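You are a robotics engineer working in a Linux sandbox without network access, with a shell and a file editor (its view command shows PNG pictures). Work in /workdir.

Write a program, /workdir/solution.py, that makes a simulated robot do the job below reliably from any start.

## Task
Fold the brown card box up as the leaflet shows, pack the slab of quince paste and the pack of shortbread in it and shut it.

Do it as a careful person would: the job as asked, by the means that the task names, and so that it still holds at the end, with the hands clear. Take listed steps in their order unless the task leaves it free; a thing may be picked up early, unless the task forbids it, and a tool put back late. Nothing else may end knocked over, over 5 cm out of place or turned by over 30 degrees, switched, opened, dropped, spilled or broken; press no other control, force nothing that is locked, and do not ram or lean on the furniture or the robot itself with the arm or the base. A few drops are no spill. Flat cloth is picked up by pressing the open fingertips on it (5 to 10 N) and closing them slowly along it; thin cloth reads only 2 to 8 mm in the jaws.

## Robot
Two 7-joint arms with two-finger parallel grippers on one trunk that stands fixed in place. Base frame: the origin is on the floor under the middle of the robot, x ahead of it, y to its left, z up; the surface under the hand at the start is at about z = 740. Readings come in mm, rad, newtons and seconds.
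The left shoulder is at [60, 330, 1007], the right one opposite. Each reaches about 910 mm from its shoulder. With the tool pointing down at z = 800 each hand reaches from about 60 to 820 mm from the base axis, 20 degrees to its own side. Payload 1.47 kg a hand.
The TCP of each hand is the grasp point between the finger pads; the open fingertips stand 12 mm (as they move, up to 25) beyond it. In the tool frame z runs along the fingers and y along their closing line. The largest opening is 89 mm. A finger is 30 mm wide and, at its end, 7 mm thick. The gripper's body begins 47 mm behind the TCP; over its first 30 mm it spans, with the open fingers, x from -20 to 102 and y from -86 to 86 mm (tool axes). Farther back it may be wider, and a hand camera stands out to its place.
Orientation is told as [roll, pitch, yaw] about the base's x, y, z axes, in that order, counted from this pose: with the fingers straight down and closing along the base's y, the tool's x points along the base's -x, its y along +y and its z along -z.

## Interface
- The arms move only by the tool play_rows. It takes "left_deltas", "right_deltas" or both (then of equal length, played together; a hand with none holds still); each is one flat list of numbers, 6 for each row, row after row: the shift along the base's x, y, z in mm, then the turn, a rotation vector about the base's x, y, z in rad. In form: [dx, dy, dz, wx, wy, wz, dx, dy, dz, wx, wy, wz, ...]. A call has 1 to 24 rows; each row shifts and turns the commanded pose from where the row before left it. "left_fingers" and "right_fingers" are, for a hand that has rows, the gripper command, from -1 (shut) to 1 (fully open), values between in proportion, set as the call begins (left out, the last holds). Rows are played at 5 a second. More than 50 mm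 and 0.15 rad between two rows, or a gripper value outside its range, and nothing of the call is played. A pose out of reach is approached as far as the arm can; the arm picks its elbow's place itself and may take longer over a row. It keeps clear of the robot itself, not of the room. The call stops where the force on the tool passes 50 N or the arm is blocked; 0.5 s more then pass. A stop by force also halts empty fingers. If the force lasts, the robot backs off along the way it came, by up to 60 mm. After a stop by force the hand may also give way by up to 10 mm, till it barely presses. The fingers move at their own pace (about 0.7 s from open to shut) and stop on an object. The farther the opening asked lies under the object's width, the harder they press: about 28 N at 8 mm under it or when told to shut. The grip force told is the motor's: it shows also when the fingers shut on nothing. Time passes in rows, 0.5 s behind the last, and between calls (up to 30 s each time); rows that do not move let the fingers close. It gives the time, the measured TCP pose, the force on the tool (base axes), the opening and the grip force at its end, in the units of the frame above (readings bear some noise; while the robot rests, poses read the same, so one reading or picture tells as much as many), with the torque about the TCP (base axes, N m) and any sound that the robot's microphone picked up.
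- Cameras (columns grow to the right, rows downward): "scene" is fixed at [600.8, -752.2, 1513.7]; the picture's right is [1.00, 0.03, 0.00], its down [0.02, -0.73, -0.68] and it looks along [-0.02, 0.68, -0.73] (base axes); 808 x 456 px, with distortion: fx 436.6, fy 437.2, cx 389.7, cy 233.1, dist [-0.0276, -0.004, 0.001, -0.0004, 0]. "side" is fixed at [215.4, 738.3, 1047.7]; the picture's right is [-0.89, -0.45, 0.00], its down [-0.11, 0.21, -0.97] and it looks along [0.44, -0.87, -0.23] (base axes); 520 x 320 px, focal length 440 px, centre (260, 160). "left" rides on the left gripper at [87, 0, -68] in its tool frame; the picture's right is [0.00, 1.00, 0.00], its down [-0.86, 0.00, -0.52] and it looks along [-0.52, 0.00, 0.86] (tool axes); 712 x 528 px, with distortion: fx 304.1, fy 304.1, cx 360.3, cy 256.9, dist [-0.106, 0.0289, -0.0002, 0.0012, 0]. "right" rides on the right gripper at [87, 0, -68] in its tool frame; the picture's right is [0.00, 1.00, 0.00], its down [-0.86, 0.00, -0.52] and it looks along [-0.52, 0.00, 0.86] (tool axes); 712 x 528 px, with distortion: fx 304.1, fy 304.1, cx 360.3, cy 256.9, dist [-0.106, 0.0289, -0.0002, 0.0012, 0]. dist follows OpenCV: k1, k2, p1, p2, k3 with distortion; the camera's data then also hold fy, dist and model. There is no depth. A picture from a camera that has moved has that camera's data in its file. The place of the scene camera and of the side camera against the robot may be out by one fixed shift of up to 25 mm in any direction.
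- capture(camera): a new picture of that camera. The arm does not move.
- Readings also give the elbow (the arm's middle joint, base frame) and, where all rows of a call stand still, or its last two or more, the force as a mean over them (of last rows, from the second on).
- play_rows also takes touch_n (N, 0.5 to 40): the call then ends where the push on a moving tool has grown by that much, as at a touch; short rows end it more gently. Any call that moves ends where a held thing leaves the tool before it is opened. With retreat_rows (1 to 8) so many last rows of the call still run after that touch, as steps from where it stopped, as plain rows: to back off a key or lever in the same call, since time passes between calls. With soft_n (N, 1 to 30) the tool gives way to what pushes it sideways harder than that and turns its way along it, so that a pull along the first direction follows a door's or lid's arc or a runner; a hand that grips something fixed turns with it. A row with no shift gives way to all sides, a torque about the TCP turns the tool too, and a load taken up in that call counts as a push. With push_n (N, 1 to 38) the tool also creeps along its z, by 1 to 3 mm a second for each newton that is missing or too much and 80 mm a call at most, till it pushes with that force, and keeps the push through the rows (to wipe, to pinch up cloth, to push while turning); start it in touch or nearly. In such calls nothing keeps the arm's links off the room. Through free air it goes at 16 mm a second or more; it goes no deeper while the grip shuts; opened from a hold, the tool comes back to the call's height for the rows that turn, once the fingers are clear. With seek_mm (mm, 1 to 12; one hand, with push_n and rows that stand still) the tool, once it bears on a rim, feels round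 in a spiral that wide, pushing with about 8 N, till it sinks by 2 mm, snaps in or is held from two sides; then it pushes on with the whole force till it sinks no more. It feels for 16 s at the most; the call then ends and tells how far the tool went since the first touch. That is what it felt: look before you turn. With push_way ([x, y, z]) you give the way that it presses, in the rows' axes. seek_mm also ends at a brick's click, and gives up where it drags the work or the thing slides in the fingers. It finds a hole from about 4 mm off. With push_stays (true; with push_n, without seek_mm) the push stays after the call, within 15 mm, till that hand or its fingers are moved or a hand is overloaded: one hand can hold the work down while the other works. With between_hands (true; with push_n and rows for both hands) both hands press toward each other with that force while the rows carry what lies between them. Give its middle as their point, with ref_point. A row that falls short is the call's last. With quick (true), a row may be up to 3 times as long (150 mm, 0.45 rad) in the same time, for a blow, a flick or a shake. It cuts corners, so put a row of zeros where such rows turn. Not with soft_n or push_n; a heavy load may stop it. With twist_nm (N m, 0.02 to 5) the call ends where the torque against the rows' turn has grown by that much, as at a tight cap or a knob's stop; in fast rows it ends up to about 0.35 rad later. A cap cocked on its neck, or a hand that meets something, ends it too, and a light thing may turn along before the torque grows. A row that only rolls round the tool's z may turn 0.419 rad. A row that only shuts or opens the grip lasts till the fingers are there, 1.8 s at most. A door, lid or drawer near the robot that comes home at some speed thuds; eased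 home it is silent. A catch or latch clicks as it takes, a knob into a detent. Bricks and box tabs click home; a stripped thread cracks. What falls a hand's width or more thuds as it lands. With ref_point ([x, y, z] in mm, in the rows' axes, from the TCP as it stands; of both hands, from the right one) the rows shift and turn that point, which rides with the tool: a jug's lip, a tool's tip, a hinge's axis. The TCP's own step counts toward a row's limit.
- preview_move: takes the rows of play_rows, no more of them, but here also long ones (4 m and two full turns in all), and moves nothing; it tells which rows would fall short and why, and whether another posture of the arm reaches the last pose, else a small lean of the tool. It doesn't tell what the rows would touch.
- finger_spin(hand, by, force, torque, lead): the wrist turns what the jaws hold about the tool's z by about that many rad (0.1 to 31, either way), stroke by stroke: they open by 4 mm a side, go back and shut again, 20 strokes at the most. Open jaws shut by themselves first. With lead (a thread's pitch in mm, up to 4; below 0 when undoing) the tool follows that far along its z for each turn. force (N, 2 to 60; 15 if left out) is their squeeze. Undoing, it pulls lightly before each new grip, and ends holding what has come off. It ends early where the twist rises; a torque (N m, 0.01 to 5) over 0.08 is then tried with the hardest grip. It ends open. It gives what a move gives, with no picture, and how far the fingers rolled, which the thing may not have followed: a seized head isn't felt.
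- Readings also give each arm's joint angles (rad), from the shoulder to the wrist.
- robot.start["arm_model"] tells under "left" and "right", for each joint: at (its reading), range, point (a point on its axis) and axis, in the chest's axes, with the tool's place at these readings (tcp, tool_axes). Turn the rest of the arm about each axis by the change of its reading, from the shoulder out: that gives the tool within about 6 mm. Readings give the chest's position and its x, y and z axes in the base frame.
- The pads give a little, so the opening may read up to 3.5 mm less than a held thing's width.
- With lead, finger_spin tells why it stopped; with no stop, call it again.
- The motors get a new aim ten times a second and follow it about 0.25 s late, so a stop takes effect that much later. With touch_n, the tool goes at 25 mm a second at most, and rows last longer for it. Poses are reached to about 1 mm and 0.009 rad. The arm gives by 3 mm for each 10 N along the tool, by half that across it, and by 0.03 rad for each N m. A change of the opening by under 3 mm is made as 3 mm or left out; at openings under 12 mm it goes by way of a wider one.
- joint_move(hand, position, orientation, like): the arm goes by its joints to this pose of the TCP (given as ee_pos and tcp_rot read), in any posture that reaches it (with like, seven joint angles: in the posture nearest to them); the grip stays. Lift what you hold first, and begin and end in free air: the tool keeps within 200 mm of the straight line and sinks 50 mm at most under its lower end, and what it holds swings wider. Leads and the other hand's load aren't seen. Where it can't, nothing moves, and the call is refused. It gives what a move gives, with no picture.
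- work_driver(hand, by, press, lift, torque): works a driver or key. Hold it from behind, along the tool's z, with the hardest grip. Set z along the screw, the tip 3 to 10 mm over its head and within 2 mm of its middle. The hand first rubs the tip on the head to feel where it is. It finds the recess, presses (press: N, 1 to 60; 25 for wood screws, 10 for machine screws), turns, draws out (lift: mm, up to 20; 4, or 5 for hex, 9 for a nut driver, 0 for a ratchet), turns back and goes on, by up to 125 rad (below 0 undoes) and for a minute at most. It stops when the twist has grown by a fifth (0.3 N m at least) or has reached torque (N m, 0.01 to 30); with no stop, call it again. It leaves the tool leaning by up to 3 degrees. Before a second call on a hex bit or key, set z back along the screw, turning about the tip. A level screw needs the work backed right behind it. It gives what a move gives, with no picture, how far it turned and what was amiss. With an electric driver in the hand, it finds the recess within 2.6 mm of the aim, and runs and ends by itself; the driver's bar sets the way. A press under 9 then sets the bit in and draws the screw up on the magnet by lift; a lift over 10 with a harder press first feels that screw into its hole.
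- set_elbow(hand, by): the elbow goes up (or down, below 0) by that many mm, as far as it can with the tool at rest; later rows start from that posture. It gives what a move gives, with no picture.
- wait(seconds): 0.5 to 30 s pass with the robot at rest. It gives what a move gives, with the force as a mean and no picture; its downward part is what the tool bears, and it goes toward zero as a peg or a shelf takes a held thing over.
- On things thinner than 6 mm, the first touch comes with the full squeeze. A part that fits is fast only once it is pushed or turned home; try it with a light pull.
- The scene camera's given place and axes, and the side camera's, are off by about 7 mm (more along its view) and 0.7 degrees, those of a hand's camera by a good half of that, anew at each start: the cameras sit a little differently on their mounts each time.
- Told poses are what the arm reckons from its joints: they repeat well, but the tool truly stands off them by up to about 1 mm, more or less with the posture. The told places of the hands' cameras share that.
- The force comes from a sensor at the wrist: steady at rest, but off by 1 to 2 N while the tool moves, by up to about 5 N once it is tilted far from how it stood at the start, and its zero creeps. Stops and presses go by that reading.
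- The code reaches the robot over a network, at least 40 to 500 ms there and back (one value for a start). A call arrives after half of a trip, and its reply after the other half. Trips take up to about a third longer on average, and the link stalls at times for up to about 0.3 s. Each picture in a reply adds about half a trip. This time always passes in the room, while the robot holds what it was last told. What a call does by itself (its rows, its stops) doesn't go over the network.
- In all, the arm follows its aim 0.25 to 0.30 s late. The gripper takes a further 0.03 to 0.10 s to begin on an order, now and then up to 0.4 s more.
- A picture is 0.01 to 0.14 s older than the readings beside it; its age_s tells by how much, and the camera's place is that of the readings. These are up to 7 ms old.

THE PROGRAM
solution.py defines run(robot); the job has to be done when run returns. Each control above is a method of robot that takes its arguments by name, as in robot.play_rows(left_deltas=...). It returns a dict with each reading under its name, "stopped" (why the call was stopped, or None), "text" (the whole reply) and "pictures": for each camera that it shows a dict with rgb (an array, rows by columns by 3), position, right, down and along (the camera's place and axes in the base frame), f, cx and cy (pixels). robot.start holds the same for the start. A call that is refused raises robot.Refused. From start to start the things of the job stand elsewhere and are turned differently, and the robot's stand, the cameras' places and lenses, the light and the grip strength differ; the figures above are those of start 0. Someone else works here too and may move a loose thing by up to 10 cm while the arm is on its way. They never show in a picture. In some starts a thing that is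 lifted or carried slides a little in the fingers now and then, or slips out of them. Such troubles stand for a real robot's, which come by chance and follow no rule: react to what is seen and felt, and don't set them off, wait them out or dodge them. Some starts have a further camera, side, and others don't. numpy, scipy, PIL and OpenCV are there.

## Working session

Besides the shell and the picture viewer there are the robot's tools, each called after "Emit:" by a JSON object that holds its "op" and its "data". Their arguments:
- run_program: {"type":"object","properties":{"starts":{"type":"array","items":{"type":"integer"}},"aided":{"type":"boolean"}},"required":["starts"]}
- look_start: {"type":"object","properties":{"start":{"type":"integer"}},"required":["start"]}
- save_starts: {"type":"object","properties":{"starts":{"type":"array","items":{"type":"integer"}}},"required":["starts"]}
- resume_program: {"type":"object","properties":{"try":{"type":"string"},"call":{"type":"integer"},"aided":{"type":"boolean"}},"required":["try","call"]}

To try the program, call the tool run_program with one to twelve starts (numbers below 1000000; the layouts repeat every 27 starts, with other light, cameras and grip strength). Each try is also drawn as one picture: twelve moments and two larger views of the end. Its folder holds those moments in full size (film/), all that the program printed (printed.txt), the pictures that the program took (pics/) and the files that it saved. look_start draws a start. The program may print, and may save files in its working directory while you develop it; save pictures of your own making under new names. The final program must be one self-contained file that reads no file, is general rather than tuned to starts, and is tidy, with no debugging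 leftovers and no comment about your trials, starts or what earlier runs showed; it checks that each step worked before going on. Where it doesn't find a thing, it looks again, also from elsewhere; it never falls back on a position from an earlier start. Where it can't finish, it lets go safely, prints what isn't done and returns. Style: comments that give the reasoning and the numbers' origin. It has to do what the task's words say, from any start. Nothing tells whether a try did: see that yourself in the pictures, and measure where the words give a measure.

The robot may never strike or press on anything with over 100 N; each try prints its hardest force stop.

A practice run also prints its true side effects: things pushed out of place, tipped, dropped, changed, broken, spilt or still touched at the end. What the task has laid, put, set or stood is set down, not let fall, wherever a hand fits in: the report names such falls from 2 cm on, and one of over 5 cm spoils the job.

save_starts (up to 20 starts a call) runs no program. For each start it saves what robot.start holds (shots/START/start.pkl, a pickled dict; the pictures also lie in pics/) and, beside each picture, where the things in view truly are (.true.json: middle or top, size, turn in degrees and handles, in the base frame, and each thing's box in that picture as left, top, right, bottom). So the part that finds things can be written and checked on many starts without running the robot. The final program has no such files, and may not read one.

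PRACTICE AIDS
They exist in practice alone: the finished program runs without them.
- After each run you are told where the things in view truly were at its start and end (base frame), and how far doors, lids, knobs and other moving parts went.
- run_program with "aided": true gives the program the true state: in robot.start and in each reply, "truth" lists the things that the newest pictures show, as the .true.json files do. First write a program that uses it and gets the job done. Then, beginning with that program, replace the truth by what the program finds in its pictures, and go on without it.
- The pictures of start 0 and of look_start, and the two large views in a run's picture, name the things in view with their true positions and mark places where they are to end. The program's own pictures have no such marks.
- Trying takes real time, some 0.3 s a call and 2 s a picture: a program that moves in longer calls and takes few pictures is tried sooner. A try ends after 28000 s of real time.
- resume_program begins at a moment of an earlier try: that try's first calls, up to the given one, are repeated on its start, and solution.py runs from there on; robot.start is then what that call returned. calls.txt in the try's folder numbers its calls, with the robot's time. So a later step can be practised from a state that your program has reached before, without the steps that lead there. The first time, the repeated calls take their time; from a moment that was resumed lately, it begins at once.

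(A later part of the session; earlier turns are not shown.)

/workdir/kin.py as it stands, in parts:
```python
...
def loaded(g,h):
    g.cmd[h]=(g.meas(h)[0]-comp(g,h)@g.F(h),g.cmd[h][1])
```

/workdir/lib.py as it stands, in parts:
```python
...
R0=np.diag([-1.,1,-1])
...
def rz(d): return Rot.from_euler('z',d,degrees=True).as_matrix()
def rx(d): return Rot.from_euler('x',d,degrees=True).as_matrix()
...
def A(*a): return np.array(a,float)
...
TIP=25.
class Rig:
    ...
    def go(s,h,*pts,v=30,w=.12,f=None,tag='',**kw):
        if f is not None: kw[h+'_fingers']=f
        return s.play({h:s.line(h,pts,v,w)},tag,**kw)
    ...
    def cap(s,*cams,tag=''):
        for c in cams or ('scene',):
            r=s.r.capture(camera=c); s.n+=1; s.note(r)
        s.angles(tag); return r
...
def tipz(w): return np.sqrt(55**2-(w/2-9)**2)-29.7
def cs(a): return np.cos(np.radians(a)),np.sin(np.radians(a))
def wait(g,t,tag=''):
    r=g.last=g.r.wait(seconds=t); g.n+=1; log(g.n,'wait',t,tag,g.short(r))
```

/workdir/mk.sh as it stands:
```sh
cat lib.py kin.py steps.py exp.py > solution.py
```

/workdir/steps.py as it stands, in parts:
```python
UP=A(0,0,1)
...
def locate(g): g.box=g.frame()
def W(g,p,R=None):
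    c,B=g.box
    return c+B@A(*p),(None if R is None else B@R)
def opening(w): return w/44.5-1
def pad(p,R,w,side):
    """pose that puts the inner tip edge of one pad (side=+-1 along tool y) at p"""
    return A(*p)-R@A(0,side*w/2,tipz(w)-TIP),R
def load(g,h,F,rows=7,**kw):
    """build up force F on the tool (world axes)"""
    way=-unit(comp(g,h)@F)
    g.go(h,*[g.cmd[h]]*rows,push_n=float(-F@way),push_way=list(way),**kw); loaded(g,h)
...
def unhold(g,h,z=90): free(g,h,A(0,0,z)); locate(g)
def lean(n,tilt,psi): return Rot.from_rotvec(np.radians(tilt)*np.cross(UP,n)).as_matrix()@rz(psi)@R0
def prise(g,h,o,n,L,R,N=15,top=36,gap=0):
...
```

```bash
cd /workdir && cat lib.py kin.py
```

```text
import numpy as np, time, json, re
from scipy.spatial.transform import Rotation as Rot
R0=np.diag([-1.,1,-1])
TABLE=740.
LOG=open('log.txt','w')
def log(*a):
    print(*a,file=LOG,flush=True)
def rz(d): return Rot.from_euler('z',d,degrees=True).as_matrix()
def rx(d): return Rot.from_euler('x',d,degrees=True).as_matrix()
def ry(d): return Rot.from_euler('y',d,degrees=True).as_matrix()
def A(*a): return np.array(a,float)
np.set_printoptions(precision=1,suppress=True,linewidth=200)
TIP=25.
class Rig:
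    dec=0
    def __init__(s,robot):
        s.r=robot; s.last=robot.start; s.cmd={}; s.T={}; s.n=0
        for h in('left','right'): s.sync(h)
        s.note(robot.start); s.box=s.frame() if s.T else None
    def note(s,r):
        t=r.get('truth')
        if t:
            s.fresh={x['name'].replace('brown card box ','') for x in t}
            for x in (t['things'] if isinstance(t,dict) else t): s.T[x['name'].replace('brown card box ','')]=x
    def meas(s,h):
        R=Rot.from_euler('xyz',s.last[h+'_tcp_rot']).as_matrix()@R0
        return np.array(s.last[h+'_ee_pos'])+TIP*R[:,2],R
    def sync(s,h): s.cmd[h]=s.meas(h)
    def F(s,h): return np.array(s.last[h+'_ft_force'])
    def play(s,paths,tag='',**kw):
        n=max(len(p) for p in paths.values())
        for i in range(0,n,24):
            args=dict(kw) if i==0 else {k:v for k,v in kw.items() if not k.endswith('fingers')}
            for h,P in paths.items():
                P=list(P)+[P[-1]]*(n-len(P)); rows=[]; p,R=s.cmd[h]
                for q,Q in P[i:i+24]:
                    rows+=list((q-TIP*Q[:,2])-(p-TIP*R[:,2]))+list(Rot.from_matrix(Q@R.T).as_rotvec()); p,R=q,Q
                args[h+'_deltas']=[float(x) for x in rows]; s.cmd[h]=(p,R)
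            r=s.last=s.r.play_rows(**args); s.n+=1
            extra=[l for l in r['text'].split('\n') if not re.match(r'(time|chest|truth|(left|right)(_| joints allow))',l)]
            c,B=s.box; I=lambda a:' '.join(f'{x:.{s.dec}f}' for x in a)
            st=s.short(r)
            if tag or r['stopped'] or extra: log(s.n,tag,*[f"{h[0]}({I((s.meas(h)[0]-c)@B)}) F({I(s.F(h)@B)}) w{r[h+'_width']:.0f}" if h in paths else f"{h[0]}F({I(s.F(h)@B)})" for h in ('left','right') if h in paths or np.linalg.norm(s.F(h))>1.5],*[e[:150] for e in extra if not e.startswith('stop')],('TOUCH' if 'as was asked' in r['stopped'] else 'STOP '+r['stopped'][11:80]) if r['stopped'] else '',st)
            elif st: log(s.n,st)
            for h in paths:
                if not r['stopped'] and np.linalg.norm(s.F(h))<1.5:
                    p,R=s.cmd[h]; q,Q=s.meas(h)
                    s.cmd[h]=(p+.6*(q-p),Rot.from_rotvec(.6*Rot.from_matrix(Q@R.T).as_rotvec()).as_matrix()@R)
            if r['stopped'] or any('out of reach' in l for l in extra):
                for h in paths: s.sync(h)
                if r['stopped'] and 'held thing left' in r['stopped']:
                    k=i+int(re.search(r'row (\d+)',r['stopped']).group(1))-1
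                    return s.play({h:list(P)[min(k,len(P)-1):] for h,P in paths.items()},tag+'+',**kw)
                break
        return r
    def line(s,h,pts,v=30,w=.12):
        p,R=s.cmd[h]; out=[]
        for q,Q in pts:
            q=np.array(q,float); Q=R if Q is None else Q
            rv=Rot.from_matrix(Q@R.T).as_rotvec()
            n=int(max(1,np.ceil(np.linalg.norm(q-p)/v),np.ceil(np.linalg.norm(rv)/w)))
            out+=[(p+(q-p)*k/n,Rot.from_rotvec(rv*k/n).as_matrix()@R) for k in range(1,n+1)]
            p,R=q,Q
        return out
    def go(s,h,*pts,v=30,w=.12,f=None,tag='',**kw):
        if f is not None: kw[h+'_fingers']=f
        return s.play({h:s.line(h,pts,v,w)},tag,**kw)
    def rel(s,h,d,**kw): return s.go(h,(s.cmd[h][0]+d,None),**kw)
    def cap(s,*cams,tag=''):
        for c in cams or ('scene',):
            r=s.r.capture(camera=c); s.n+=1; s.note(r)
        s.angles(tag); return r
    def angles(s,tag=''):
        b=s.T['brown card box']
        log('   ANG',tag,b['centre'],b['yaw'],b['tilt'],{k:v['now'] for k,v in s.T.items() if abs(v.get('now',0))>0.4})
    def short(s,r):
        s.note(r); b=s.T.get('brown card box')
        if not b: return ''
        ab=lambda k:''.join(w[0] for w in k.split()).upper()
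        t=f"| {b['centre'][0]:.0f} {b['centre'][1]:.0f} {b['centre'][2]:.0f} y{b['yaw']:.0f} t{b['tilt']} "+' '.join(f"{ab(k)}{'=' if k in s.fresh else '?'}{v['now']:.{s.dec}f}" for k,v in sorted(s.T.items()) if abs(v.get('now',0))>1.4)
        if t==getattr(s,'prev',''): return ''
        s.prev=t; return t
    def frame(s):
        b=s.T['brown card box']; c=np.array(b['centre'],float); c[2]=TABLE
        yaw=[np.degrees(np.arctan2(*(lambda d:(-d[0],d[1]))(A(*s.T[k]['pivot'])-c))) for k in ('lid',) if k in s.fresh and s.T['back wall']['now']<3]
        return c,rz(yaw[0] if yaw else b['yaw'])

def tipz(w): return np.sqrt(55**2-(w/2-9)**2)-29.7
def cs(a): return np.cos(np.radians(a)),np.sin(np.radians(a))
def wait(g,t,tag=''):
    r=g.last=g.r.wait(seconds=t); g.n+=1; log(g.n,'wait',t,tag,g.short(r))
# --- kinematics: xArm7 at zero angles (right arm; the left one is its mirror image in y)
AX=np.array([[0,0,1],[0,1,0],[0,0,1],[0,1,0],[0,0,1],[0,1,0],[0,0,1]],float)
PT=np.array([[0,0,0],[0,0,0],[0,0,293],[52.5,0,293],[-25,0,635.5],[-25,0,635.5],[-101,0,732.5]],float)
TCP0=A(-101,0,882.3); TOOL0=np.diag([-1.,-1,1])
QLO=A(-3.054,-2.024,-3.054,-.052,-3.054,-1.658,-3.054); QHI=A(3.054,2.059,3.054,3.159,3.054,3.106,3.054)
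SH=A(60,-330,1007); MIR=np.diag([1.,-1,1])
def rodr(a,t):
    K=np.array([[0,-a[2],a[1]],[a[2],0,-a[0]],[-a[1],a[0],0]]); return np.eye(3)+np.sin(t)*K+(1-np.cos(t))*K@K
def fk(q):
    R=np.eye(3);p=SH.copy();ax=[];pt=[]
    for a,o,t in zip(AX,PT,q):
        ax.append(R@a);pt.append(R@o+p);Q=rodr(a,t);p=p+R@(o-Q@o);R=R@Q
    return R@TCP0+p,R@TOOL0,np.array(ax),np.array(pt)
def canon(h,p,R): return (p,R) if h=='right' else (MIR@p,MIR@R@MIR)
def ik(h,p,R,q0,pref=None,it=60):
    p,R=canon(h,p,R); q=np.array(q0,float); pref=q.copy() if pref is None else pref
    for i in range(it):
        x,Q,ax,pt=fk(q); e=np.r_[(p-x)/300,Rot.from_matrix(R@Q.T).as_rotvec()]
        J=np.vstack([np.cross(ax,x-pt).T/300,ax.T]); Ji=J.T@np.linalg.inv(J@J.T+(1e-4+.05*e@e)*np.eye(6))
        d=Ji@e+(.15 if i<it-15 else 0)*(np.eye(7)-Ji@J)@(pref-q)
        q=np.clip(q+d*min(1,.4/max(1e-9,abs(d).max())),QLO+.03,QHI-.03)
    return q,np.linalg.norm(e)*300
def jm(g,h,p,R,j7=0,pref=None):
    pref=A(0,0.2,0.3,1.6,0,1.3,j7) if pref is None else pref
    tcp=p-TIP*R[:,2]
    q,e=ik(h,tcp,R,pref,pref)
    r=g.last=g.r.joint_move(hand=h,position=[float(x) for x in tcp],orientation=[float(x) for x in Rot.from_matrix(R@R0.T).as_euler('xyz')],like=[float(x) for x in q]); g.n+=1
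    g.cmd[h]=(p,R); log(g.n,'jm',h,round(e,1),np.round(r[h+'_joint angles'],1).tolist(),r['stopped'] or '')
def comp(g,h):
    x,R,ax,pt=fk(g.last[h+'_joint angles']); z=R[:,2]; J=np.cross(ax,x+20*z-pt).T
    C=.82e-6*(J*A(1,1,1.5,1.5,1.5,1.9,1.9))@J.T+.17*np.eye(3)+.13*np.outer(z,z)
    return C if h=='right' else MIR@C@MIR
def loaded(g,h):
    g.cmd[h]=(g.meas(h)[0]-comp(g,h)@g.F(h),g.cmd[h][1])
```

```bash
cd /workdir && cat steps.py exp.py; cat l.sh last.sh
```

```text
UP=A(0,0,1)
def unit(a): return a/np.linalg.norm(a)
def locate(g): g.box=g.frame()
def W(g,p,R=None):
    c,B=g.box
    return c+B@A(*p),(None if R is None else B@R)
def opening(w): return w/44.5-1
def pad(p,R,w,side):
    """pose that puts the inner tip edge of one pad (side=+-1 along tool y) at p"""
    return A(*p)-R@A(0,side*w/2,tipz(w)-TIP),R
def load(g,h,F,rows=7,**kw):
    """build up force F on the tool (world axes)"""
    way=-unit(comp(g,h)@F)
    g.go(h,*[g.cmd[h]]*rows,push_n=float(-F@way),push_way=list(way),**kw); loaded(g,h)
def hold(g,h,p,R,w=0,n=36):
    drop=15*abs(R[2,0])+(w/2+7)*abs(R[2,1])
    at=lambda z:W(g,A(p[0],p[1],3+drop+z)+R[:,2]*(TIP-tipz(w)),R)
    g.go(h,at(90),f=opening(w)); g.go(h,at(7),v=15)
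    g.go(h,at(-8),touch_n=3,v=2)
    load(g,h,n*UP,push_stays=True,tag='hold'); locate(g)
def brace(g,h,f,n=36):
    """f: force wanted on the holder, box axes"""
    for i in range(2):
        e=(g.F(h)-g.box[1]@f)*A(1,1,0)
        if np.linalg.norm(e)<2.5: break
        g.go(h,*[(g.cmd[h][0]+comp(g,h)@e,None)]*4,push_n=n,push_way=[0,0,-1],push_stays=True,tag='brace')
    locate(g)
def free(g,h,d,v=15,tag='free',**kw):
    """unload, then move by d"""
    loaded(g,h); p=g.meas(h)[0]
    g.go(h,*g.line(h,[(p,None)],8),(p+d,None),v=v,tag=tag,**kw); g.sync(h)
def unhold(g,h,z=90): free(g,h,A(0,0,z)); locate(g)
def lean(n,tilt,psi): return Rot.from_rotvec(np.radians(tilt)*np.cross(UP,n)).as_matrix()@rz(psi)@R0
def prise(g,h,o,n,L,R,N=15,top=36,gap=0):
    side=np.sign(R[:,1]@n)
    P=lambda d,z:W(g,*pad(o+d*n+z*UP,R,89,side))
    g.go(h,P(L+7+gap,90),f=1)
    for attempt in range(3):
        nw=g.box[1]@n
        g.go(h,P(L+7+gap,30),P(L+7+gap,5),v=15)
        g.go(h,P(L+7+gap,-3),touch_n=2,v=1,tag='table')
        if attempt==0 or 1:
            g.go(h,*[g.cmd[h]]*5,push_n=4,push_way=list(-nw),tag='edge'); loaded(g,h)
        load(g,h,N*nw,5,tag='push')
        p0=g.cmd[h][0]
        g.go(h,*[(p0-nw*L*(1-cs(a)[0])+UP*L*cs(a)[1],None) for a in np.linspace(0,top,19)[1:]],push_n=N,push_way=list(-nw),tag='lift')
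        ok=g.F(h)@nw>3
        locate(g); free(g,h,nw*20+UP*(0 if ok else 15))
        if ok: return True
def panel(g,h,holder,hinge,out,L,psi,top,r=42,dwell=12,tilt=4,N=15):
    """lift a flat panel by its edge with the outer pad, fold it to `top` degrees"""
    n=A(*out,0); o=A(*hinge,0)
    R=lean(n,tilt,psi); side=np.sign(R[:,1]@n)
    P=lambda d,z:W(g,*pad(o+d*n+z*UP,R,89,side))
    arc=lambda a,r,dz=0:P(r*cs(a)[0]+1.5*cs(a)[1],1.5+r*cs(a)[1]-1.5*cs(a)[0]+dz)
    brace(g,holder,-7*n)
    prise(g,h,o,n,L,R,N)
    brace(g,holder,-2*n)
    g.go(h,P(L+8,30),P(L+8,2),v=10,tag='set')
    g.go(h,*[arc(a,L-2,-10) for a in range(12,46,4)],P(.43*L,.58*L),P(.25*L,r-2),arc(90,r),v=7,tag='fold')
    g.go(h,*[arc(b,r) for b in np.linspace(90,top,9)],v=7,tag='over')
    wait(g,dwell)
    g.go(h,*[arc(b,r) for b in np.linspace(top,85,5)],P(25,r),P(25,100),v=12,tag='done')
    locate(g)
def ear(g,h,su,sv,psi,top,z=28,r=38,dwell=12):
    def P(a,dz=0):
        return W(g,A(su*86.6,sv*83.2,z+dz)+r*A(-su*cs(a)[1],sv*cs(a)[0],0),rz(psi+su*sv*a)@R0)
    g.go(h,P(0,60),f=opening(45)); g.go(h,P(0),v=15)
    g.go(h,P(0),f=opening(9))
    g.go(h,*[P(a) for a in np.linspace(0,top,22)],tag='ear')
    wait(g,dwell)
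    g.go(h,*[P(a) for a in np.linspace(top,85,9)])
    g.go(h,P(85),P(85),P(85,60),f=opening(25),v=20,tag='done')
    locate(g)
def front(g,h,holder):
    n=A(0,-1,0); o=A(0,-86.6,0); L=113.6
    def P(d,z,t=4,w=89,side=1):
        R=lean(n,t,180); return W(g,*pad(o+d*n+z*UP,R,w,side*np.sign(R[:,1]@n)))
    brace(g,holder,-6*n)
    prise(g,h,A(0,-146,0),n,54,lean(n,4,180),11,50)
    brace(g,holder,-2*n); nw=g.box[1]@n
    g.go(h,P(L+7,30),P(L+7,5),v=15); g.go(h,P(L+7,-3),touch_n=2,v=1,tag='table')
    g.go(h,*[g.cmd[h]]*6,push_n=4,push_way=list(-nw),tag='edge'); loaded(g,h)
    p0=g.cmd[h][0]
    g.go(h,*[(p0+UP*z-nw*(L-np.sqrt((L-4*min(1,z/40))**2-(z+4)**2)),None) for z in np.arange(4,65,4)],tag='lift2')
    g.go(h,P(65,75),P(40,80),v=8,tag='raise')
    g.go(h,P(3,85,0,30),v=8,f=opening(30),tag='raise')
    w=16
    g.go(h,P(8,85,0,w),P(8,48,0,w),v=8,f=opening(w),tag='fork')
    for A0,A1 in((85,50),(50,15)):
        pts=[]
        for a in np.linspace(A0,A1,10):
            pts.append(P(47*cs(a)[0]-1.5*cs(a)[1],1.5+47*cs(a)[1]+1.5*cs(a)[0],-25*(85-a)/70,w,-1))
        g.go(h,*pts,tag='bend')
    wait(g,10); g.cap('side')
    g.go(h,P(40,40,0,w,-1),v=5,tag='back')
    g.go(h,P(40,40,0,w,-1),f=opening(60),tag='open')
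    g.go(h,P(40,120,0,w,-1),v=10,tag='out')
def tuck(g,h):
    n=A(0,-1,0); o=A(0,-86.6,0)
    def P(d,z,t=4,w=89,side=1):
        R=lean(n,t,180); return W(g,*pad(o+d*n+z*UP,R,w,side*np.sign(R[:,1]@n)))
    w=42
    def tip(fw,rel,t,r=36,gap=0):
        T=fw+rel; e=1.5+gap
        return P(55*cs(fw)[0]+r*cs(T)[0]+e*cs(T)[1],1.5+55*cs(fw)[1]+r*cs(T)[1]-e*cs(T)[0],t,w,-1)
    g.go(h,(tip(35,45,40,gap=25)[0]+60*UP,tip(35,45,40)[1]),f=opening(w))
    g.go(h,tip(35,45,40,gap=25),tip(35,45,40),v=10,tag='behind')
    g.go(h,tip(60,52,40),tip(88,60,36),v=5,tag='up')
    g.go(h,tip(89,75,28),tip(90,90,20),v=3,tag='over')
    g.go(h,P(2,44,8,w),P(2,36,0,w),v=2,w=.04,tag='down')
    g.go(h,P(2,24,0,w),v=2,tag='down')
    for w in(30,20,14,9):
        g.go(h,P(2,22,0,w),f=opening(w),tag='close')
    g.go(h,P(2,22,0,w),f=opening(30),tag='open')
    g.go(h,P(2,90,0,w),tag='out')
def settle(g,h,target,tag='settle'):
    e=target[0]-g.meas(h)[0]
    g.go(h,*[(g.cmd[h][0]+e,None)]*2,tag=tag)
def panel(g,h,holder,hinge,out,L,psi,top,r=42,dwell=12,N=15,w=35,t=12):
    n=A(*out,0); o=A(*hinge,0)
    side=np.sign(lean(n,0,psi)[:,1]@n)
    P=lambda d,z,t=t:W(g,*pad(o+d*n+z*UP,lean(n,t,psi),w,side))
    arc=lambda a,r,dz=0,t=t:P(r*cs(a)[0]+1.5*cs(a)[1],1.5+r*cs(a)[1]-1.5*cs(a)[0]+dz,t)
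    brace(g,holder,-7*n)
    prise(g,h,o,n,L,lean(n,4,psi),N,40)
    brace(g,holder,-2*n)
    g.go(h,P(L+10,45),P(L+10,30),f=opening(w),v=10)
    g.go(h,P(L+8,3),v=10,tag='set')
    g.go(h,*[arc(a,L-2,-9) for a in range(14,47,4)],P(.43*L,.58*L),P(.25*L,r-2),arc(90,r),v=7,tag='fold')
    g.go(h,*[arc(b,r,0,t*(top-b)/(top-90)) for b in np.linspace(90,top,9)],v=7,tag='over')
    settle(g,h,arc(top,r,0,0))
    wait(g,dwell); loaded(g,h)
    g.go(h,*[arc(b,r,0,0) for b in np.linspace(top,85,7)],P(20,r,0),P(20,100,0),v=8,tag='done')
    locate(g)
def run(robot):
    g=Rig(robot); locate(g); loaded(g,'left')
    g.go('right',W(g,(0,-200,150),rz(90)@R0),f=opening(40))
    unhold(g,'left',120); g.go('left',W(g,(0,400,150),rz(270)@R0)); g.cap('scene','side'); locate(g)
    g.go('right',W(g,(0,165,130),rx(25)@rz(90)@R0))
    hold(g,'right',(0,165),rx(25)@rz(90)@R0,40)
    panel(g,'left','right',(82,255),(1,0),43,270,163,r=34,N=17)
    panel(g,'left','right',(-82,255),(-1,0),43,270,163,r=34,N=17)
    panel(g,'left','right',(0,304.6),(0,1),46.4,180,172,r=37,N=17)
    g.cap('side')
./last.sh ${1:-100} | sed 's/| [0-9-]* [0-9-]* 74[0-9] /|/; s/[LR][BF]E.\(8[4-9]\|90\)[.0-9]* \?//g; s/FW.90 //; s/IW.9[89] //; s/[LR]S.8[89] \?//g; s/WT.8[01]//' | grep -v ANG
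#!/bin/bash
d=$(ls -d /workdir/runs/* | sort -V | tail -1); echo $d; tail -n ${1:-200} $d/log.txt | cut -c1-${2:-260}; tail -n 8 $d/printed.txt
```

```bash
cd /workdir && ls runs/029*/ runs/029*/pics runs/029*/film; cat geom.py | head -120; cat vis.py mont.py; cat shots/17/pics/000_scene.true.json | head -c 5000
```

```text
runs/029_start17/:
calls.txt
film
film.png
log.txt
pics
printed.txt
solution.py

runs/029_start17/film:
00_365s.png
01_384s.png
02_384s.png
03_390s.png
04_412s.png
05_445s.png
06_445s.png
07_470s.png
08_498s.png
09_527s.png
10_527s.png
11_550s.png

runs/029_start17/pics:
173_right.json
173_right.png
178_scene.json
178_scene.png
179_side.json
179_side.png
239_side.json
239_side.png
import numpy as np, cv2
from scipy.spatial import ConvexHull
from scipy.spatial.transform import Rotation as Rot
from PIL import Image
A=lambda *a:np.array(a,float)
R0=np.diag([-1.,1,-1])
rx=lambda d:Rot.from_euler('x',d,degrees=True).as_matrix()
ry=lambda d:Rot.from_euler('y',d,degrees=True).as_matrix()
rz=lambda d:Rot.from_euler('z',d,degrees=True).as_matrix()
def tipz(w): return np.sqrt(55**2-(w/2-9)**2)-29.7
def sym(p): return p+[(-u,v) for u,v in p[::-1]]
PAN={'base':(None,None,None,sym([(86.6,-86.6),(86.6,86.6)])),
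 'FW':('base',(0,-86.6),(-1,0),sym([(86.6,-141.5),(86.6,-86.6)])),'WT':('FW',(0,-141.5),(-1,0),sym([(82,-148.6),(82,-141.5)])),
 'IW':('WT',(0,-148.6),(-1,0),sym([(79,-201),(82,-148.6)])),'BW':('base',(0,86.6),(1,0),sym([(86.6,86.6),(86.6,141.5)])),
 'L':('BW',(0,141.5),(1,0),sym([(82,141.5),(82,304.6)])),'LF':('L',(0,304.6),(1,0),sym([(77,304.6),(65,351)]))}
for n,s in(('L',-1),('R',1)):
    m=lambda P:[(s*u,v) for u,v in P]
    PAN[n+'S']=('base',(s*86.6,0),(0,-s),m([(86.6,-83.2),(141.5,-83.2),(141.5,83.2),(86.6,83.2)]))
    for e,t in(('FE',-1),('BE',1)): PAN[n+e]=(n+'S',(0,t*83.2),(t,0),m([(89,t*83.2),(140,t*83.2),(140,t*123),(130,t*142),(89,t*142)]))
    PAN[n+'LW']=('L',(s*82,0),(0,-s),m([(82,148),(92,155),(108,174),(125,200),(125,281),(82,298)]))
def frames(ang):
    F={}
    for k,(par,o,a,P) in PAN.items():
        if par is None: F[k]=(np.eye(3),A(0,0,1.5)); continue
        R,p=F[par];o=A(*o,0);Q=Rot.from_rotvec(np.radians(ang.get(k,0))*A(*a,0)).as_matrix()
        F[k]=(R@Q,p+R@(o-Q@o))
    return F
def box(ang):
    return {k:np.array([(u,v,z) for u,v in PAN[k][3] for z in(-1.5,1.5)])@R.T+p for k,(R,p) in frames(ang).items()}
def cub(x,y,z): return np.array([(a,b,c) for a in x for b in y for c in z],float)
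def cyl(r,z,c=(0,0)): return np.array([(c[0]+r*np.cos(t),c[1]+r*np.sin(t),k) for t in np.arange(12)*np.pi/6 for k in z])
def grip(p,R,w,name='h',tip=25):
    """p: point `tip` mm beyond the TCP"""
    t=tipz(w);h=w/2;G={}
    for s,n in((1,'+'),(-1,'-')):
        pr=lambda x,P:np.array([(a,s*y,z) for y,z in P for a in(-x,x)])
        G['pad'+n]=pr(15,[(h,t),(h+7,t),(h+12,t-38),(h,t-38)])
        G['fing'+n]=pr(13,[(h+4,t-38),(h+12,t-30),(h+33,t-58),(h+30,t-68),(h+5,t-52)])
        G['knuck'+n]=pr(8,[(h+20,t-57),(h+33,t-58),(min(86,h+52),t-72),(min(86,h+52),t-82),(38,-98),(28,-90)])
        G['inner'+n]=pr(14,[(h+5,t-46),(h+16,t-44),(26,-78),(14,-76)])
    G['body']=np.vstack([cub((-20,20),(-32,32),(-47,)),cub((-33,33),(-50,50),(-95,)),cyl(38,(-150,))])
    G['wrist']=cyl(42,(-150,-290)); G['cam']=cub((70,102),(-13,13),(-84,-50)); G['black']=cub((-60,-33),(-25,25),(-78,-126))
    G['stalk']=np.vstack([cub((76,84),(-5,5),(-80,-72)),cub((30,38),(-5,5),(-120,-110))])
    return {name+k:(V-A(0,0,tip))@R.T+p for k,V in G.items()}
def samp(V):
    H=ConvexHull(V);E={tuple(sorted((s[i],s[(i+1)%3]))) for s in H.simplices for i in range(3)}
    return np.vstack([np.linspace(V[a],V[b],int(np.linalg.norm(V[a]-V[b])/2)+2) for a,b in E]),H.equations
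def clear(X,Y,lim=12):
    SX={k:samp(V) for k,V in X.items()};SY={k:samp(V) for k,V in Y.items()};out=[]
    for a,(P,E) in SX.items():
        for b,(Q,F) in SY.items():
            if (np.maximum(P.min(0)-Q.max(0),Q.min(0)-P.max(0))>lim).any(): continue
            d=min((P@F[:,:3].T+F[:,3]).max(1).min(),(Q@E[:,:3].T+E[:,3]).max(1).min())
            if d<lim: out.append((round(float(d),1),a,b))
    return sorted(out)
def low(X): return sorted((round(float(V[:,2].min()),1),k) for k,V in X.items())[:4]
def draw(parts,az,el,c=(0,0,50),s=1.2,W=560,H=420):
    M=rx(el-90)@rz(az);im=np.full((H,W,3),235,'u1');zb=np.full((H,W),-1e9);yy,xx=np.mgrid[:H,:W]
    for k,V in parts.items():
        col=A(200,150,100) if k in PAN else A(90,120,220) if k[0]=='l' else A(90,190,110) if k[0]=='r' else A(200,80,80)
        X=(V-A(*c))@M.T*s;X=np.c_[W/2+X[:,0],H/2-X[:,1],X[:,2]];Hh=ConvexHull(X)
        for t,e in zip(Hh.simplices,Hh.equations):
            if e[2]<=1e-3: continue
            m=np.zeros((H,W),'u1');cv2.fillConvexPoly(m,np.round(X[t,:2]*16).astype('i4'),1,8,4)
            z=np.clip(-(e[0]*xx+e[1]*yy+e[3])/e[2],X[t,2].min(),X[t,2].max());m=(m>0)&(z>zb);zb[m]=z[m];im[m]=col*(.45+.55*max(0,e[:3]@A(.35,-.45,.82)))
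    edge=np.abs(cv2.Laplacian(np.maximum(zb,-500),cv2.CV_64F))>3;im[edge]=im[edge]//2
    return im
def show(ims,nc=3,f='pics/m.png'):
    ims=ims+[0*ims[0]]*(-len(ims)%nc);Image.fromarray(np.vstack([np.hstack(ims[i:i+nc]) for i in range(0,len(ims),nc)])).save(f)
import json,numpy as np,cv2
from PIL import Image
def load(path):
    p=json.load(open(path[:-4]+'.json')); p['rgb']=np.array(Image.open(path).convert('RGB'))
    for k in('position','right','down','along'): p[k]=np.array(p[k],float)
    return p
def project(p,X):
    d=X-p['position'];z=d@p['along'];x=d@p['right']/z;y=d@p['down']/z
    k1,k2,p1,p2,k3=p.get('dist',[0]*5);r=x*x+y*y;g=1+r*(k1+r*(k2+r*k3))
    return np.stack([p['cx']+p['f']*(x*g+2*p1*x*y+p2*(r+2*x*x)),p['cy']+p.get('fy',p['f'])*(y*g+p1*(r+2*y*y)+2*p2*x*y)],-1)
def rect(p,c,yaw,ur,vr,z=743,s=3):
    u=np.arange(ur[0],ur[1],1/s);v=np.arange(vr[0],vr[1],1/s)
    V,U=np.meshgrid(v,u);a=np.radians(yaw)
    X=np.stack([c[0]+U*np.cos(a)-V*np.sin(a),c[1]+U*np.sin(a)+V*np.cos(a),0*U+z],-1)
    q=project(p,X).astype('f4')
    return cv2.remap(p['rgb'],q[...,0],q[...,1],cv2.INTER_CUBIC)
import sys,glob
from PIL import Image,ImageDraw
# mont.py out ncols width files...
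out,nc,w=sys.argv[1],int(sys.argv[2]),int(sys.argv[3]); fs=sys.argv[4:]
ims=[Image.open(f).convert('RGB') for f in fs]
ims=[i.resize((w,round(w*i.height/i.width)),Image.LANCZOS) for i in ims]
h=max(i.height for i in ims); nr=-(-len(ims)//nc)
W=Image.new('RGB',(w*nc,h*nr))
for k,(i,f) in enumerate(zip(ims,fs)):
    ImageDraw.Draw(i).text((3,3),f.split('/')[1][:18]+' '+f.split('/')[-1],fill=(255,255,0)); W.paste(i,(w*(k%nc),h*(k//nc)))
W.save(out)
{"time_s": 0.0, "things": [{"name": "brown card box", "centre": [559.0, -123.0, 741.0], "size": [173.0, 173.0, 3.0], "yaw": 1.0, "tilt": 0, "foot_top_z": [740.0, 743.0], "box": [270, 217, 403, 321]}, {"name": "slab of quince paste", "centre": [694.0, -493.0, 748.0], "size": [125.0, 52.0, 17.0], "yaw": 51.0, "tilt": 0, "foot_top_z": [740.0, 757.0], "box": [514, 345, 555, 426]}, {"name": "brown card box inside", "top": [559.0, -121.0, 743.0], "size": [146.0, 136.0], "yaw": 1.0}, {"name": "pack of shortbread", "centre": [600.0, 328.0, 748.0], "size": [125.0, 52.0, 17.0], "yaw": 31.0, "tilt": 0, "foot_top_z": [740.0, 757.0]}, {"name": "brown card box left lid wing", "centre": [450.0, 101.0, 741.0], "handles": [[432.0, 113.0, 741.0]], "moves": "turns", "axis": [-0.03, 1.0, 0.0], "pivot": [471.0, 98.0, 741.0], "now": 0.0, "shut_open": [90.0, 0.0], "box": [207, 188, 256, 235]}, {"name": "brown card box lid", "centre": [553.0, 100.0, 741.0], "moves": "turns", "axis": [1.0, 0.03, 0.0], "pivot": [556.0, 18.0, 741.0], "now": 0.0, "shut_open": [90.0, 0.0], "box": [224, 157, 334, 229]}, {"name": "brown card box left back ear", "centre": [442.0, -14.0, 741.0], "handles": [[453.0, 9.0, 741.0]], "moves": "turns", "axis": [1.0, 0.03, 0.0], "pivot": [442.0, -43.0, 741.0], "now": 0.0, "shut_open": [90.0, 0.0], "box": [235, 236, 269, 268]}, {"name":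 "brown card box back wall", "centre": [556.0, -9.0, 741.0], "moves": "turns", "axis": [1.0, 0.03, 0.0], "pivot": [557.0, -37.0, 741.0], "now": -0.0, "shut_open": [90.0, 0.0], "box": [260, 200, 351, 254]}, {"name": "brown card box lid flap", "centre": [551.0, 204.0, 741.0], "handles": [[550.0, 220.0, 741.0]], "moves": "turns", "axis": [1.0, 0.03, 0.0], "pivot": [551.0, 181.0, 741.0], "now": 0.0, "shut_open": [90.0, 0.0], "box": [273, 149, 294, 166]}, {"name": "brown card box left front ear", "centre": [448.0, -239.0, 741.0], "handles": [[460.0, -261.0, 741.0]], "moves": "turns", "axis": [-1.0, -0.03, 0.0], "pivot": [447.0, -209.0, 741.0], "now": -0.0, "shut_open": [90.0, 0.0], "box": [288, 320, 334, 358]}, {"name": "brown card box left side", "centre": [445.0, -126.0, 741.0], "moves": "turns", "axis": [-0.03, 1.0, 0.0], "pivot": [473.0, -125.0, 741.0], "now": -0.0, "shut_open": [90.0, 0.0], "box": [242, 255, 316, 335]}, {"name": "brown card box right lid wing", "centre": [657.0, 106.0, 741.0], "handles": [[674.0, 120.0, 741.0]], "moves": "turns", "axis": [0.03, -1.0, 0.0], "pivot": [635.0, 102.0, 741.0], "now": 0.0, "shut_open": [90.0, 0.0], "box": [298, 156, 340, 200]}, {"name": "brown card box front wall", "centre": [562.0, -237.0, 741.0], "moves": "turns", "axis": [-1.0, -0.03, 0.0], "pivot": [561.0, -210.0, 741.0], "now": -0.0, "shut_open": [90.0, 0.0], "box": [317, 275, 423, 346]}, {"name": "brown card box wall top", "centre": [563.0, -268.0, 741.0], "moves": "turns", "axis": [-1.0, -0.03, 0.0], "pivot": [563.0, -265.0, 741.0], "now": -0.0, "shut_open": [90.0, 0.0], "box": [336, 297, 422, 347]}, {"name": "brown card box right back ear", "centre": [670.0, -8.0, 741.0], "handles": [[665.0, 15.0, 741.0]], "moves": "turns", "axis": [1.0, 0.03, 0.0], "pivot": [672.0, -37.0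, 741.0], "now": 0.0, "shut_open": [90.0, 0.0], "box": [338, 191, 375, 217]}, {"name": "brown card box inner wall", "centre": [564.0, -299.0, 741.0], "handles": [[564.0, -318.0, 741.0]], "moves": "turns", "axis": [-1.0, -0.03, 0.0], "pivot": [563.0, -272.0, 741.0], "now": -0.0, "shut_open": [90.0, 0.0], "box": [338, 299, 441, 370]}]}
```

View /workdir/start0/pics/000_scene.png

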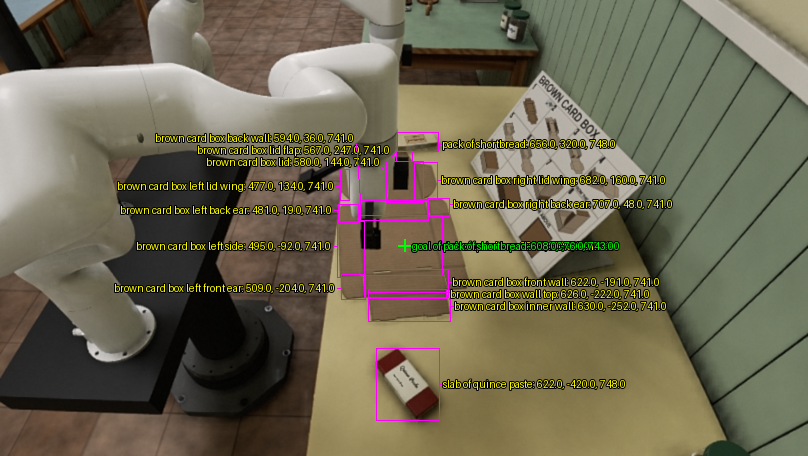

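```bash
cd /workdir && python3 mont.py pics/m.png 2 700 runs/029*/pics/239_side.png runs/029*/film/11_550s.png; sh l.sh 12; tail -3 runs/029*/log.txt
```

```text
/workdir/runs/029_start17
48 edge l(-1 306 -9) F(-2 3 2) w89 rF(2 -5 36)  
49 push l(-0 306 -10) F(0 16 1) w89 rF(2 -5 36)  
50 lift l(-0 290 25) F(-4 13 10) w89 rF(2 -5 36)  |y1 t0 LLW=96 LF=49 RLW=97 
51 free l(0 308 26) F(-0 0 -0) w89 rF(2 -5 36)  |y1 t0 LLW=96 LF=20 RLW=97 
52 brace r(-4 165 6) F(2 -2 34) w44  
54 set l(-0 342 7) F(0 0 0) w35 rF(2 -2 35)  
55 fold l(-0 290 41) F(-1 3 -1) w35 rF(1 -2 35)  |y1 t0 LLW=96 LF=88 RLW=97 
56 over l(-1 250 9) F(-0 0 2) w35 rF(2 -2 34)  |y1 t0 LLW=96 LF=170 RLW=97 
57 settle l(0 251 7) F(-0 -0 2) w34 rF(2 -2 34)  |y1 t0 LLW=96 LF=172 RLW=97 
58 wait 12  |y1 t0 LLW=96 LF=171 RLW=97 
59 done l(1 306 102) F(0 0 0) w35 rF(1 -2 34)  |y1 t0 LLW=96 LF=103 RLW=97 
58 wait 12  | 557 -124 742 y1 t0 FW=90 IW=99 LBE=89 LFE?90 LLW=96 LS=89 LF=171 RBE=88 RFE?90 RLW=97 RS=89 WT=80
59 done l(1 306 102) F(0 0 0) w35 rF(1 -2 34)  | 557 -124 742 y1 t0 FW=90 IW=99 LBE=89 LFE?90 LLW=96 LS=89 LF=103 RBE=88 RFE?90 RLW=97 RS=89 WT=80
   ANG  [557.0, -124.0, 742.0] 1.0 0 {'left back ear': 88.6, 'right back ear': 87.7, 'left side': 88.7, 'right side': 88.7, 'wall top': 80.3, 'inner wall': 98.8, 'front wall': 89.6, 'left front ear': 89.6, 'right front ear': 89.6, 'left lid wing': 96.4, 'lid flap': 103.0, 'right lid wing': 97.1}
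```

View /workdir/pics/m.png

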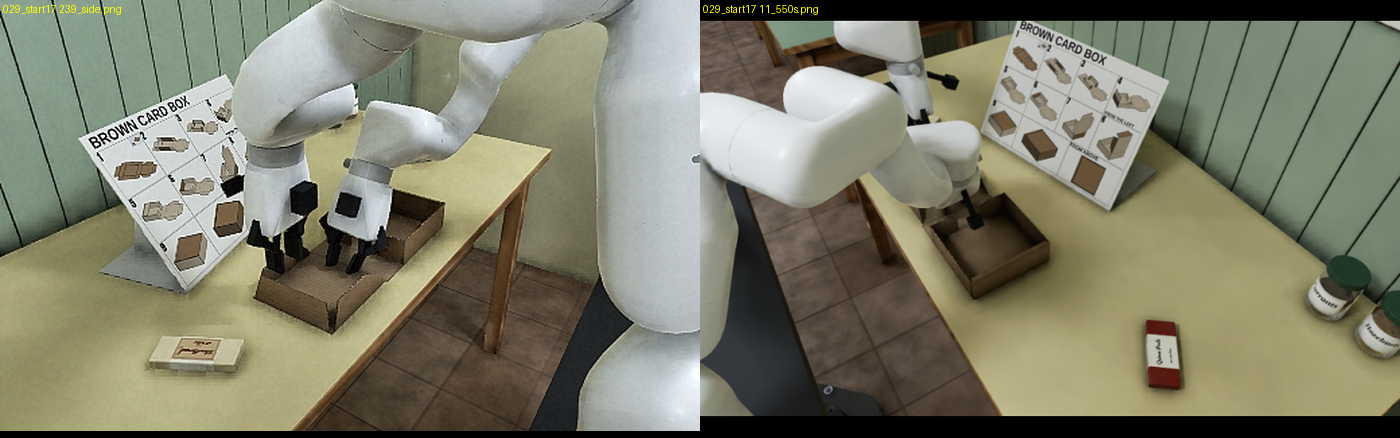

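```bash
cd /workdir && cat >> steps.py <<'E'
def holdwall(g,h,R,n=20):
    at=lambda z:W(g,A(0,-88,58+z)+R[:,2]*(TIP-tipz(40)),R)
    g.go(h,at(70),f=opening(40)); g.go(h,at(9),v=15)
    g.go(h,at(-8),touch_n=3,v=2)
    load(g,h,n*UP,push_stays=True,tag='holdwall'); locate(g)
def lidpath(g,h,psi):
    w=40
    def P(v,z,t):
        R=rx(-t)@rz(psi)@R0
        return W(g,A(0,v,z)+R[:,2]*(TIP-tipz(w))+15*A(0,cs(t)[0],-cs(t)[1]),R)
    return P
E
cat > exp.py <<'E'
def run(robot):
    g=Rig(robot); locate(g); loaded(g,'right')
    g.go('left',W(g,(0,330,150),rz(180)@R0))
    unhold(g,'right',130)
    g.go('right',W(g,(0,-88,150),rx(25)@rz(90)@R0)); g.cap('scene','side'); locate(g)
    holdwall(g,'right',rx(25)@rz(90)@R0)
    n=A(0,1,0); h='left'
    prise(g,h,A(0,86.6,0),n,219.5,lean(n,4,180),6,35)
    g.cap('side')
E
sh mk.sh
```

```text
(no output)
```

Emit:
{"op": "resume_program", "data": {"try": "029_start17", "call": 194, "aided": true}}

```text
start 17: the program ran to its end; ended at 610 s after 30 calls; force stops 0; side effects: treat box front is still touched; treat box roll is still touched; picture: runs/030_start17/film.png
truly, at the start (base frame, mm): brown card box middle [559.0, -123.0, 741.0], turned 1.0 degrees; slab of quince paste middle [694.0, -493.0, 748.0], turned 51.0 degrees; brown card box inside top [559.0, -121.0, 743.0], turned 1.0 degrees; pack of shortbread middle [600.0, 328.0, 748.0], turned 31.0 degrees; brown card box left lid wing middle [450.0, 101.0, 741.0], turned to 0.0 degrees (shut 90.0, open 0.0); brown card box lid middle [553.0, 100.0, 741.0], turned to 0.0 degrees (shut 90.0, open 0.0); brown card box left back ear middle [442.0, -14.0, 741.0], turned to 0.0 degrees (shut 90.0, open 0.0); brown card box back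 wall middle [556.0, -9.0, 741.0], turned to -0.0 degrees (shut 90.0, open 0.0); brown card box lid flap middle [551.0, 204.0, 741.0], turned to 0.0 degrees (shut 90.0, open 0.0); brown card box left front ear middle [448.0, -239.0, 741.0], turned to -0.0 degrees (shut 90.0, open 0.0); brown card box left side middle [445.0, -126.0, 741.0], turned to -0.0 degrees (shut 90.0, open 0.0); brown card box right lid wing middle [657.0, 106.0, 741.0], turned to 0.0 degrees (shut 90.0, open 0.0); brown card box front wall middle [562.0, -237.0, 741.0], turned to -0.0 degrees (shut 90.0, open 0.0); brown card box wall top middle [563.0, -268.0, 741.0], turned to -0.0 degrees (shut 90.0, open 0.0); brown card box right back ear middle [670.0, -8.0, 741.0], turned to 0.0 degrees (shut 90.0, open 0.0); brown card box inner wall middle [564.0, -299.0, 741.0], turned to -0.0 degrees (shut 90.0, open 0.0)
truly, at the end (base frame, mm): brown card box middle [557.0, -124.0, 741.0], turned 1.0 degrees; slab of quince paste middle [694.0, -493.0, 748.0], turned 51.0 degrees; brown card box inside top [557.0, -122.0, 743.0], turned 1.0 degrees; pack of shortbread middle [600.0, 328.0, 748.0], turned 31.0 degrees; brown card box wall top middle [558.0, -207.0, 797.0], turned to 80.3 degrees (shut 90.0, open 0.0); brown card box front wall middle [559.0, -211.0, 769.0], turned to 90.0 degrees (shut 90.0, open 0.0); brown card box inner wall middle [558.0, -204.0, 770.0], turned to 98.9 degrees (shut 90.0, open 0.0); brown card box left front ear middle [501.0, -209.0, 770.0], turned to 89.8 degrees (shut 90.0, open 0.0); brown card box right front ear middle [616.0, -206.0, 770.0], turned to 89.9 degrees (shut 90.0, open 0.0); brown card box lid flap middle [550.0, 174.0, 777.0], turned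 to 102.2 degrees (shut 90.0, open 0.0); brown card box left side middle [470.0, -126.0, 769.0], turned to 88.8 degrees (shut 90.0, open 0.0); brown card box right side middle [644.0, -122.0, 769.0], turned to 88.8 degrees (shut 90.0, open 0.0); brown card box lid middle [552.0, 99.0, 750.0], turned to -0.3 degrees (shut 90.0, open 0.0); brown card box left lid wing middle [472.0, 99.0, 771.0], turned to 96.3 degrees (shut 90.0, open 0.0); brown card box right lid wing middle [631.0, 103.0, 771.0], turned to 97.0 degrees (shut 90.0, open 0.0); brown card box left back ear middle [497.0, -41.0, 770.0], turned to 88.5 degrees (shut 90.0, open 0.0)
truly, parts that move: brown card box left lid wing turns from 90 (shut) to 0 (open) degrees: 0 at the start, 0 to 161.1 on the way, 96.3 at the end; brown card box lid turns from 90 (shut) to 0 (open) degrees: 0 at the start, -0.6 to 15.2 on the way, -0.3 at the end; brown card box left back ear turns from 90 (shut) to 0 (open) degrees: 0 at the start, 0 to 88.7 on the way, 88.5 at the end; brown card box back wall turns from 90 (shut) to 0 (open) degrees: -0 at the start, -0.2 to 24.5 on the way, 24.5 at the end; brown card box lid flap turns from 90 (shut) to 0 (open) degrees: 0 at the start, 0 to 171.7 on the way, 102.2 at the end; brown card box left front ear turns from 90 (shut) to 0 (open) degrees: -0 at the start, -0 to 90.7 on the way, 89.8 at the end; brown card box left side turns from 90 (shut) to 0 (open) degrees: -0 at the start, -0 to 88.8 on the way, 88.8 at the end; brown card box right lid wing turns from 90 (shut) to 0 (open) degrees: 0 at the start, 0 to 162.1 on the way, 97 at the end
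```

```bash
cd /workdir && sh l.sh 30; tail -1 $(ls -d runs/* | tail -1)/calls.txt
```

```text
/workdir/runs/030_start17
1 |y1 t0 LLW=96 LF=103 RLW=97 
2 free r(-7 165 33) F(-1 -0 0) w40 STOP row 7 (right hand): the held thing left the tool; the commanded pose  |y1 t0 LLW=96 LF=103 RLW=97 
3 free+ r(-4 165 136) F(-1 -0 0) w40  
4 |y1 t0 LLW=96 LF=103 RLW=97 
8 |y1 t0 LLW=96 LF=103 RLW=97 
9  r(-0 -88 56) F(-1 -0 1) w40 TOUCH 
10 holdwall r(-1 -88 55) F(-1 -1 20) w42  |y1 t0 LLW=96 LF=103 RLW=97 
11 |y1 t0 LLW=96 LF=103 RLW=97 
13 table l(0 268 -9) F(-0 -0 0) w89 rF(-1 -1 20) TOUCH 
14 edge l(0 260 -9) F(-1 4 -0) w89 rF(-1 -1 20)  
15 push l(1 260 -10) F(-1 6 0) w89 rF(-1 -1 20)  
16 lift l(-0 221 117) F(-0 1 -0) w89 rF(-1 -2 20)  |y1 t1 BW=21 LLW=96 L=15 LF=103 RLW=97 
17 free l(-1 242 131) F(-0 0 -0) w89 rF(-1 -2 20)  |y1 t0 BW?21 LLW=96 LF=102 RLW=97 
18 |y1 t0 BW=2 LLW=96 LF=102 RLW=97 
19 table l(-0 268 -9) F(0 0 0) w89 rF(-1 -2 20) TOUCH 
20 edge l(0 260 -9) F(-0 2 -0) w89 rF(-1 -2 20)  
21 push l(0 260 -9) F(-0 6 -0) w89 rF(-1 -2 20)  
22 lift l(-1 217 117) F(-0 2 -0) w89 rF(-1 -3 20)  |y1 t2 BW=24 LFE=91 LLW=96 L=14 LF=102 RFE=91 RLW=97 
23 free l(-0 239 131) F(-0 0 -0) w89 rF(-1 -2 19)  |y1 t0 BW?24 LLW=96 LF=102 RLW=97 
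24 |y1 t0 BW=3 LLW=96 LF=102 RLW=97 
25 table l(0 267 -9) F(-0 1 0) w89 rF(-1 -2 19) TOUCH |y1 t0 BW=2 LLW=96 LF=102 RLW=97 
26 edge l(-0 260 -9) F(-0 1 -1) w89 rF(-2 -2 21)  
27 push l(0 260 -9) F(-0 5 -0) w89 rF(-2 -2 21)  |y1 t0 BW=2 LLW=96 LF=102 RLW=97 
28 lift l(-1 216 117) F(-1 2 -0) w89 rF(-2 -3 20)  |y1 t1 BW=24 LFE=91 LLW=96 L=14 LF=102 RFE=91 RLW=97 
29 free l(-2 238 132) F(0 -0 -0) w89 rF(-2 -2 20)  |y1 t0 BW?24 LLW=96 LF=102 RLW=97 
224 609.3 s capture
```

```bash
cd /workdir && cat >> steps.py <<'E'
def backwall(g,h,L=219.5,N=6,dwell=12):
    n=A(0,1,0); o=A(0,86.6,0); nw=g.box[1]@n
    side=np.sign(lean(n,0,180)[:,1]@n)
    P=lambda d,z,t=4:W(g,*pad(o+d*n+z*UP,lean(n,t,180),89,side))
    g.go(h,P(L+7,90),f=1)
    g.go(h,P(L+7,30),P(L+7,5),v=15)
    g.go(h,P(L+7,-3),touch_n=2,v=1,tag='table')
    g.go(h,*[g.cmd[h]]*5,push_n=4,push_way=list(-nw),tag='edge'); loaded(g,h)
    load(g,h,N*nw,5,tag='push')
    p0=g.cmd[h][0]
    g.go(h,*[(p0-nw*(L+5)*(1-cs(a)[0])+UP*(L-3)*cs(a)[1],None) for a in np.linspace(0,35,19)[1:]],push_n=N,push_way=list(-nw),tag='lift')
    loaded(g,h)
    arc=lambda a,r,t:P(r*cs(a)[0],r*cs(a)[1],t)
    g.go(h,arc(40,207,14),arc(48,200,24),v=8,w=.05,tag='up')
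    g.go(h,arc(60,192,25),arc(75,190,20),v=10,tag='up')
    g.go(h,arc(90,190,15),v=10,tag='up')
    g.go(h,arc(100,189,15),v=10,tag='up')
    wait(g,dwell)
    g.go(h,arc(80,200,15),arc(60,210,15),arc(45,225,15),arc(45,270,15),v=15,tag='back')
E
cat > exp.py <<'E'
def run(robot):
    g=Rig(robot); locate(g); loaded(g,'right'); g.cap('scene','side')
    backwall(g,'left')
    g.cap('side')
E
sh mk.sh
```

```text
(no output)
```

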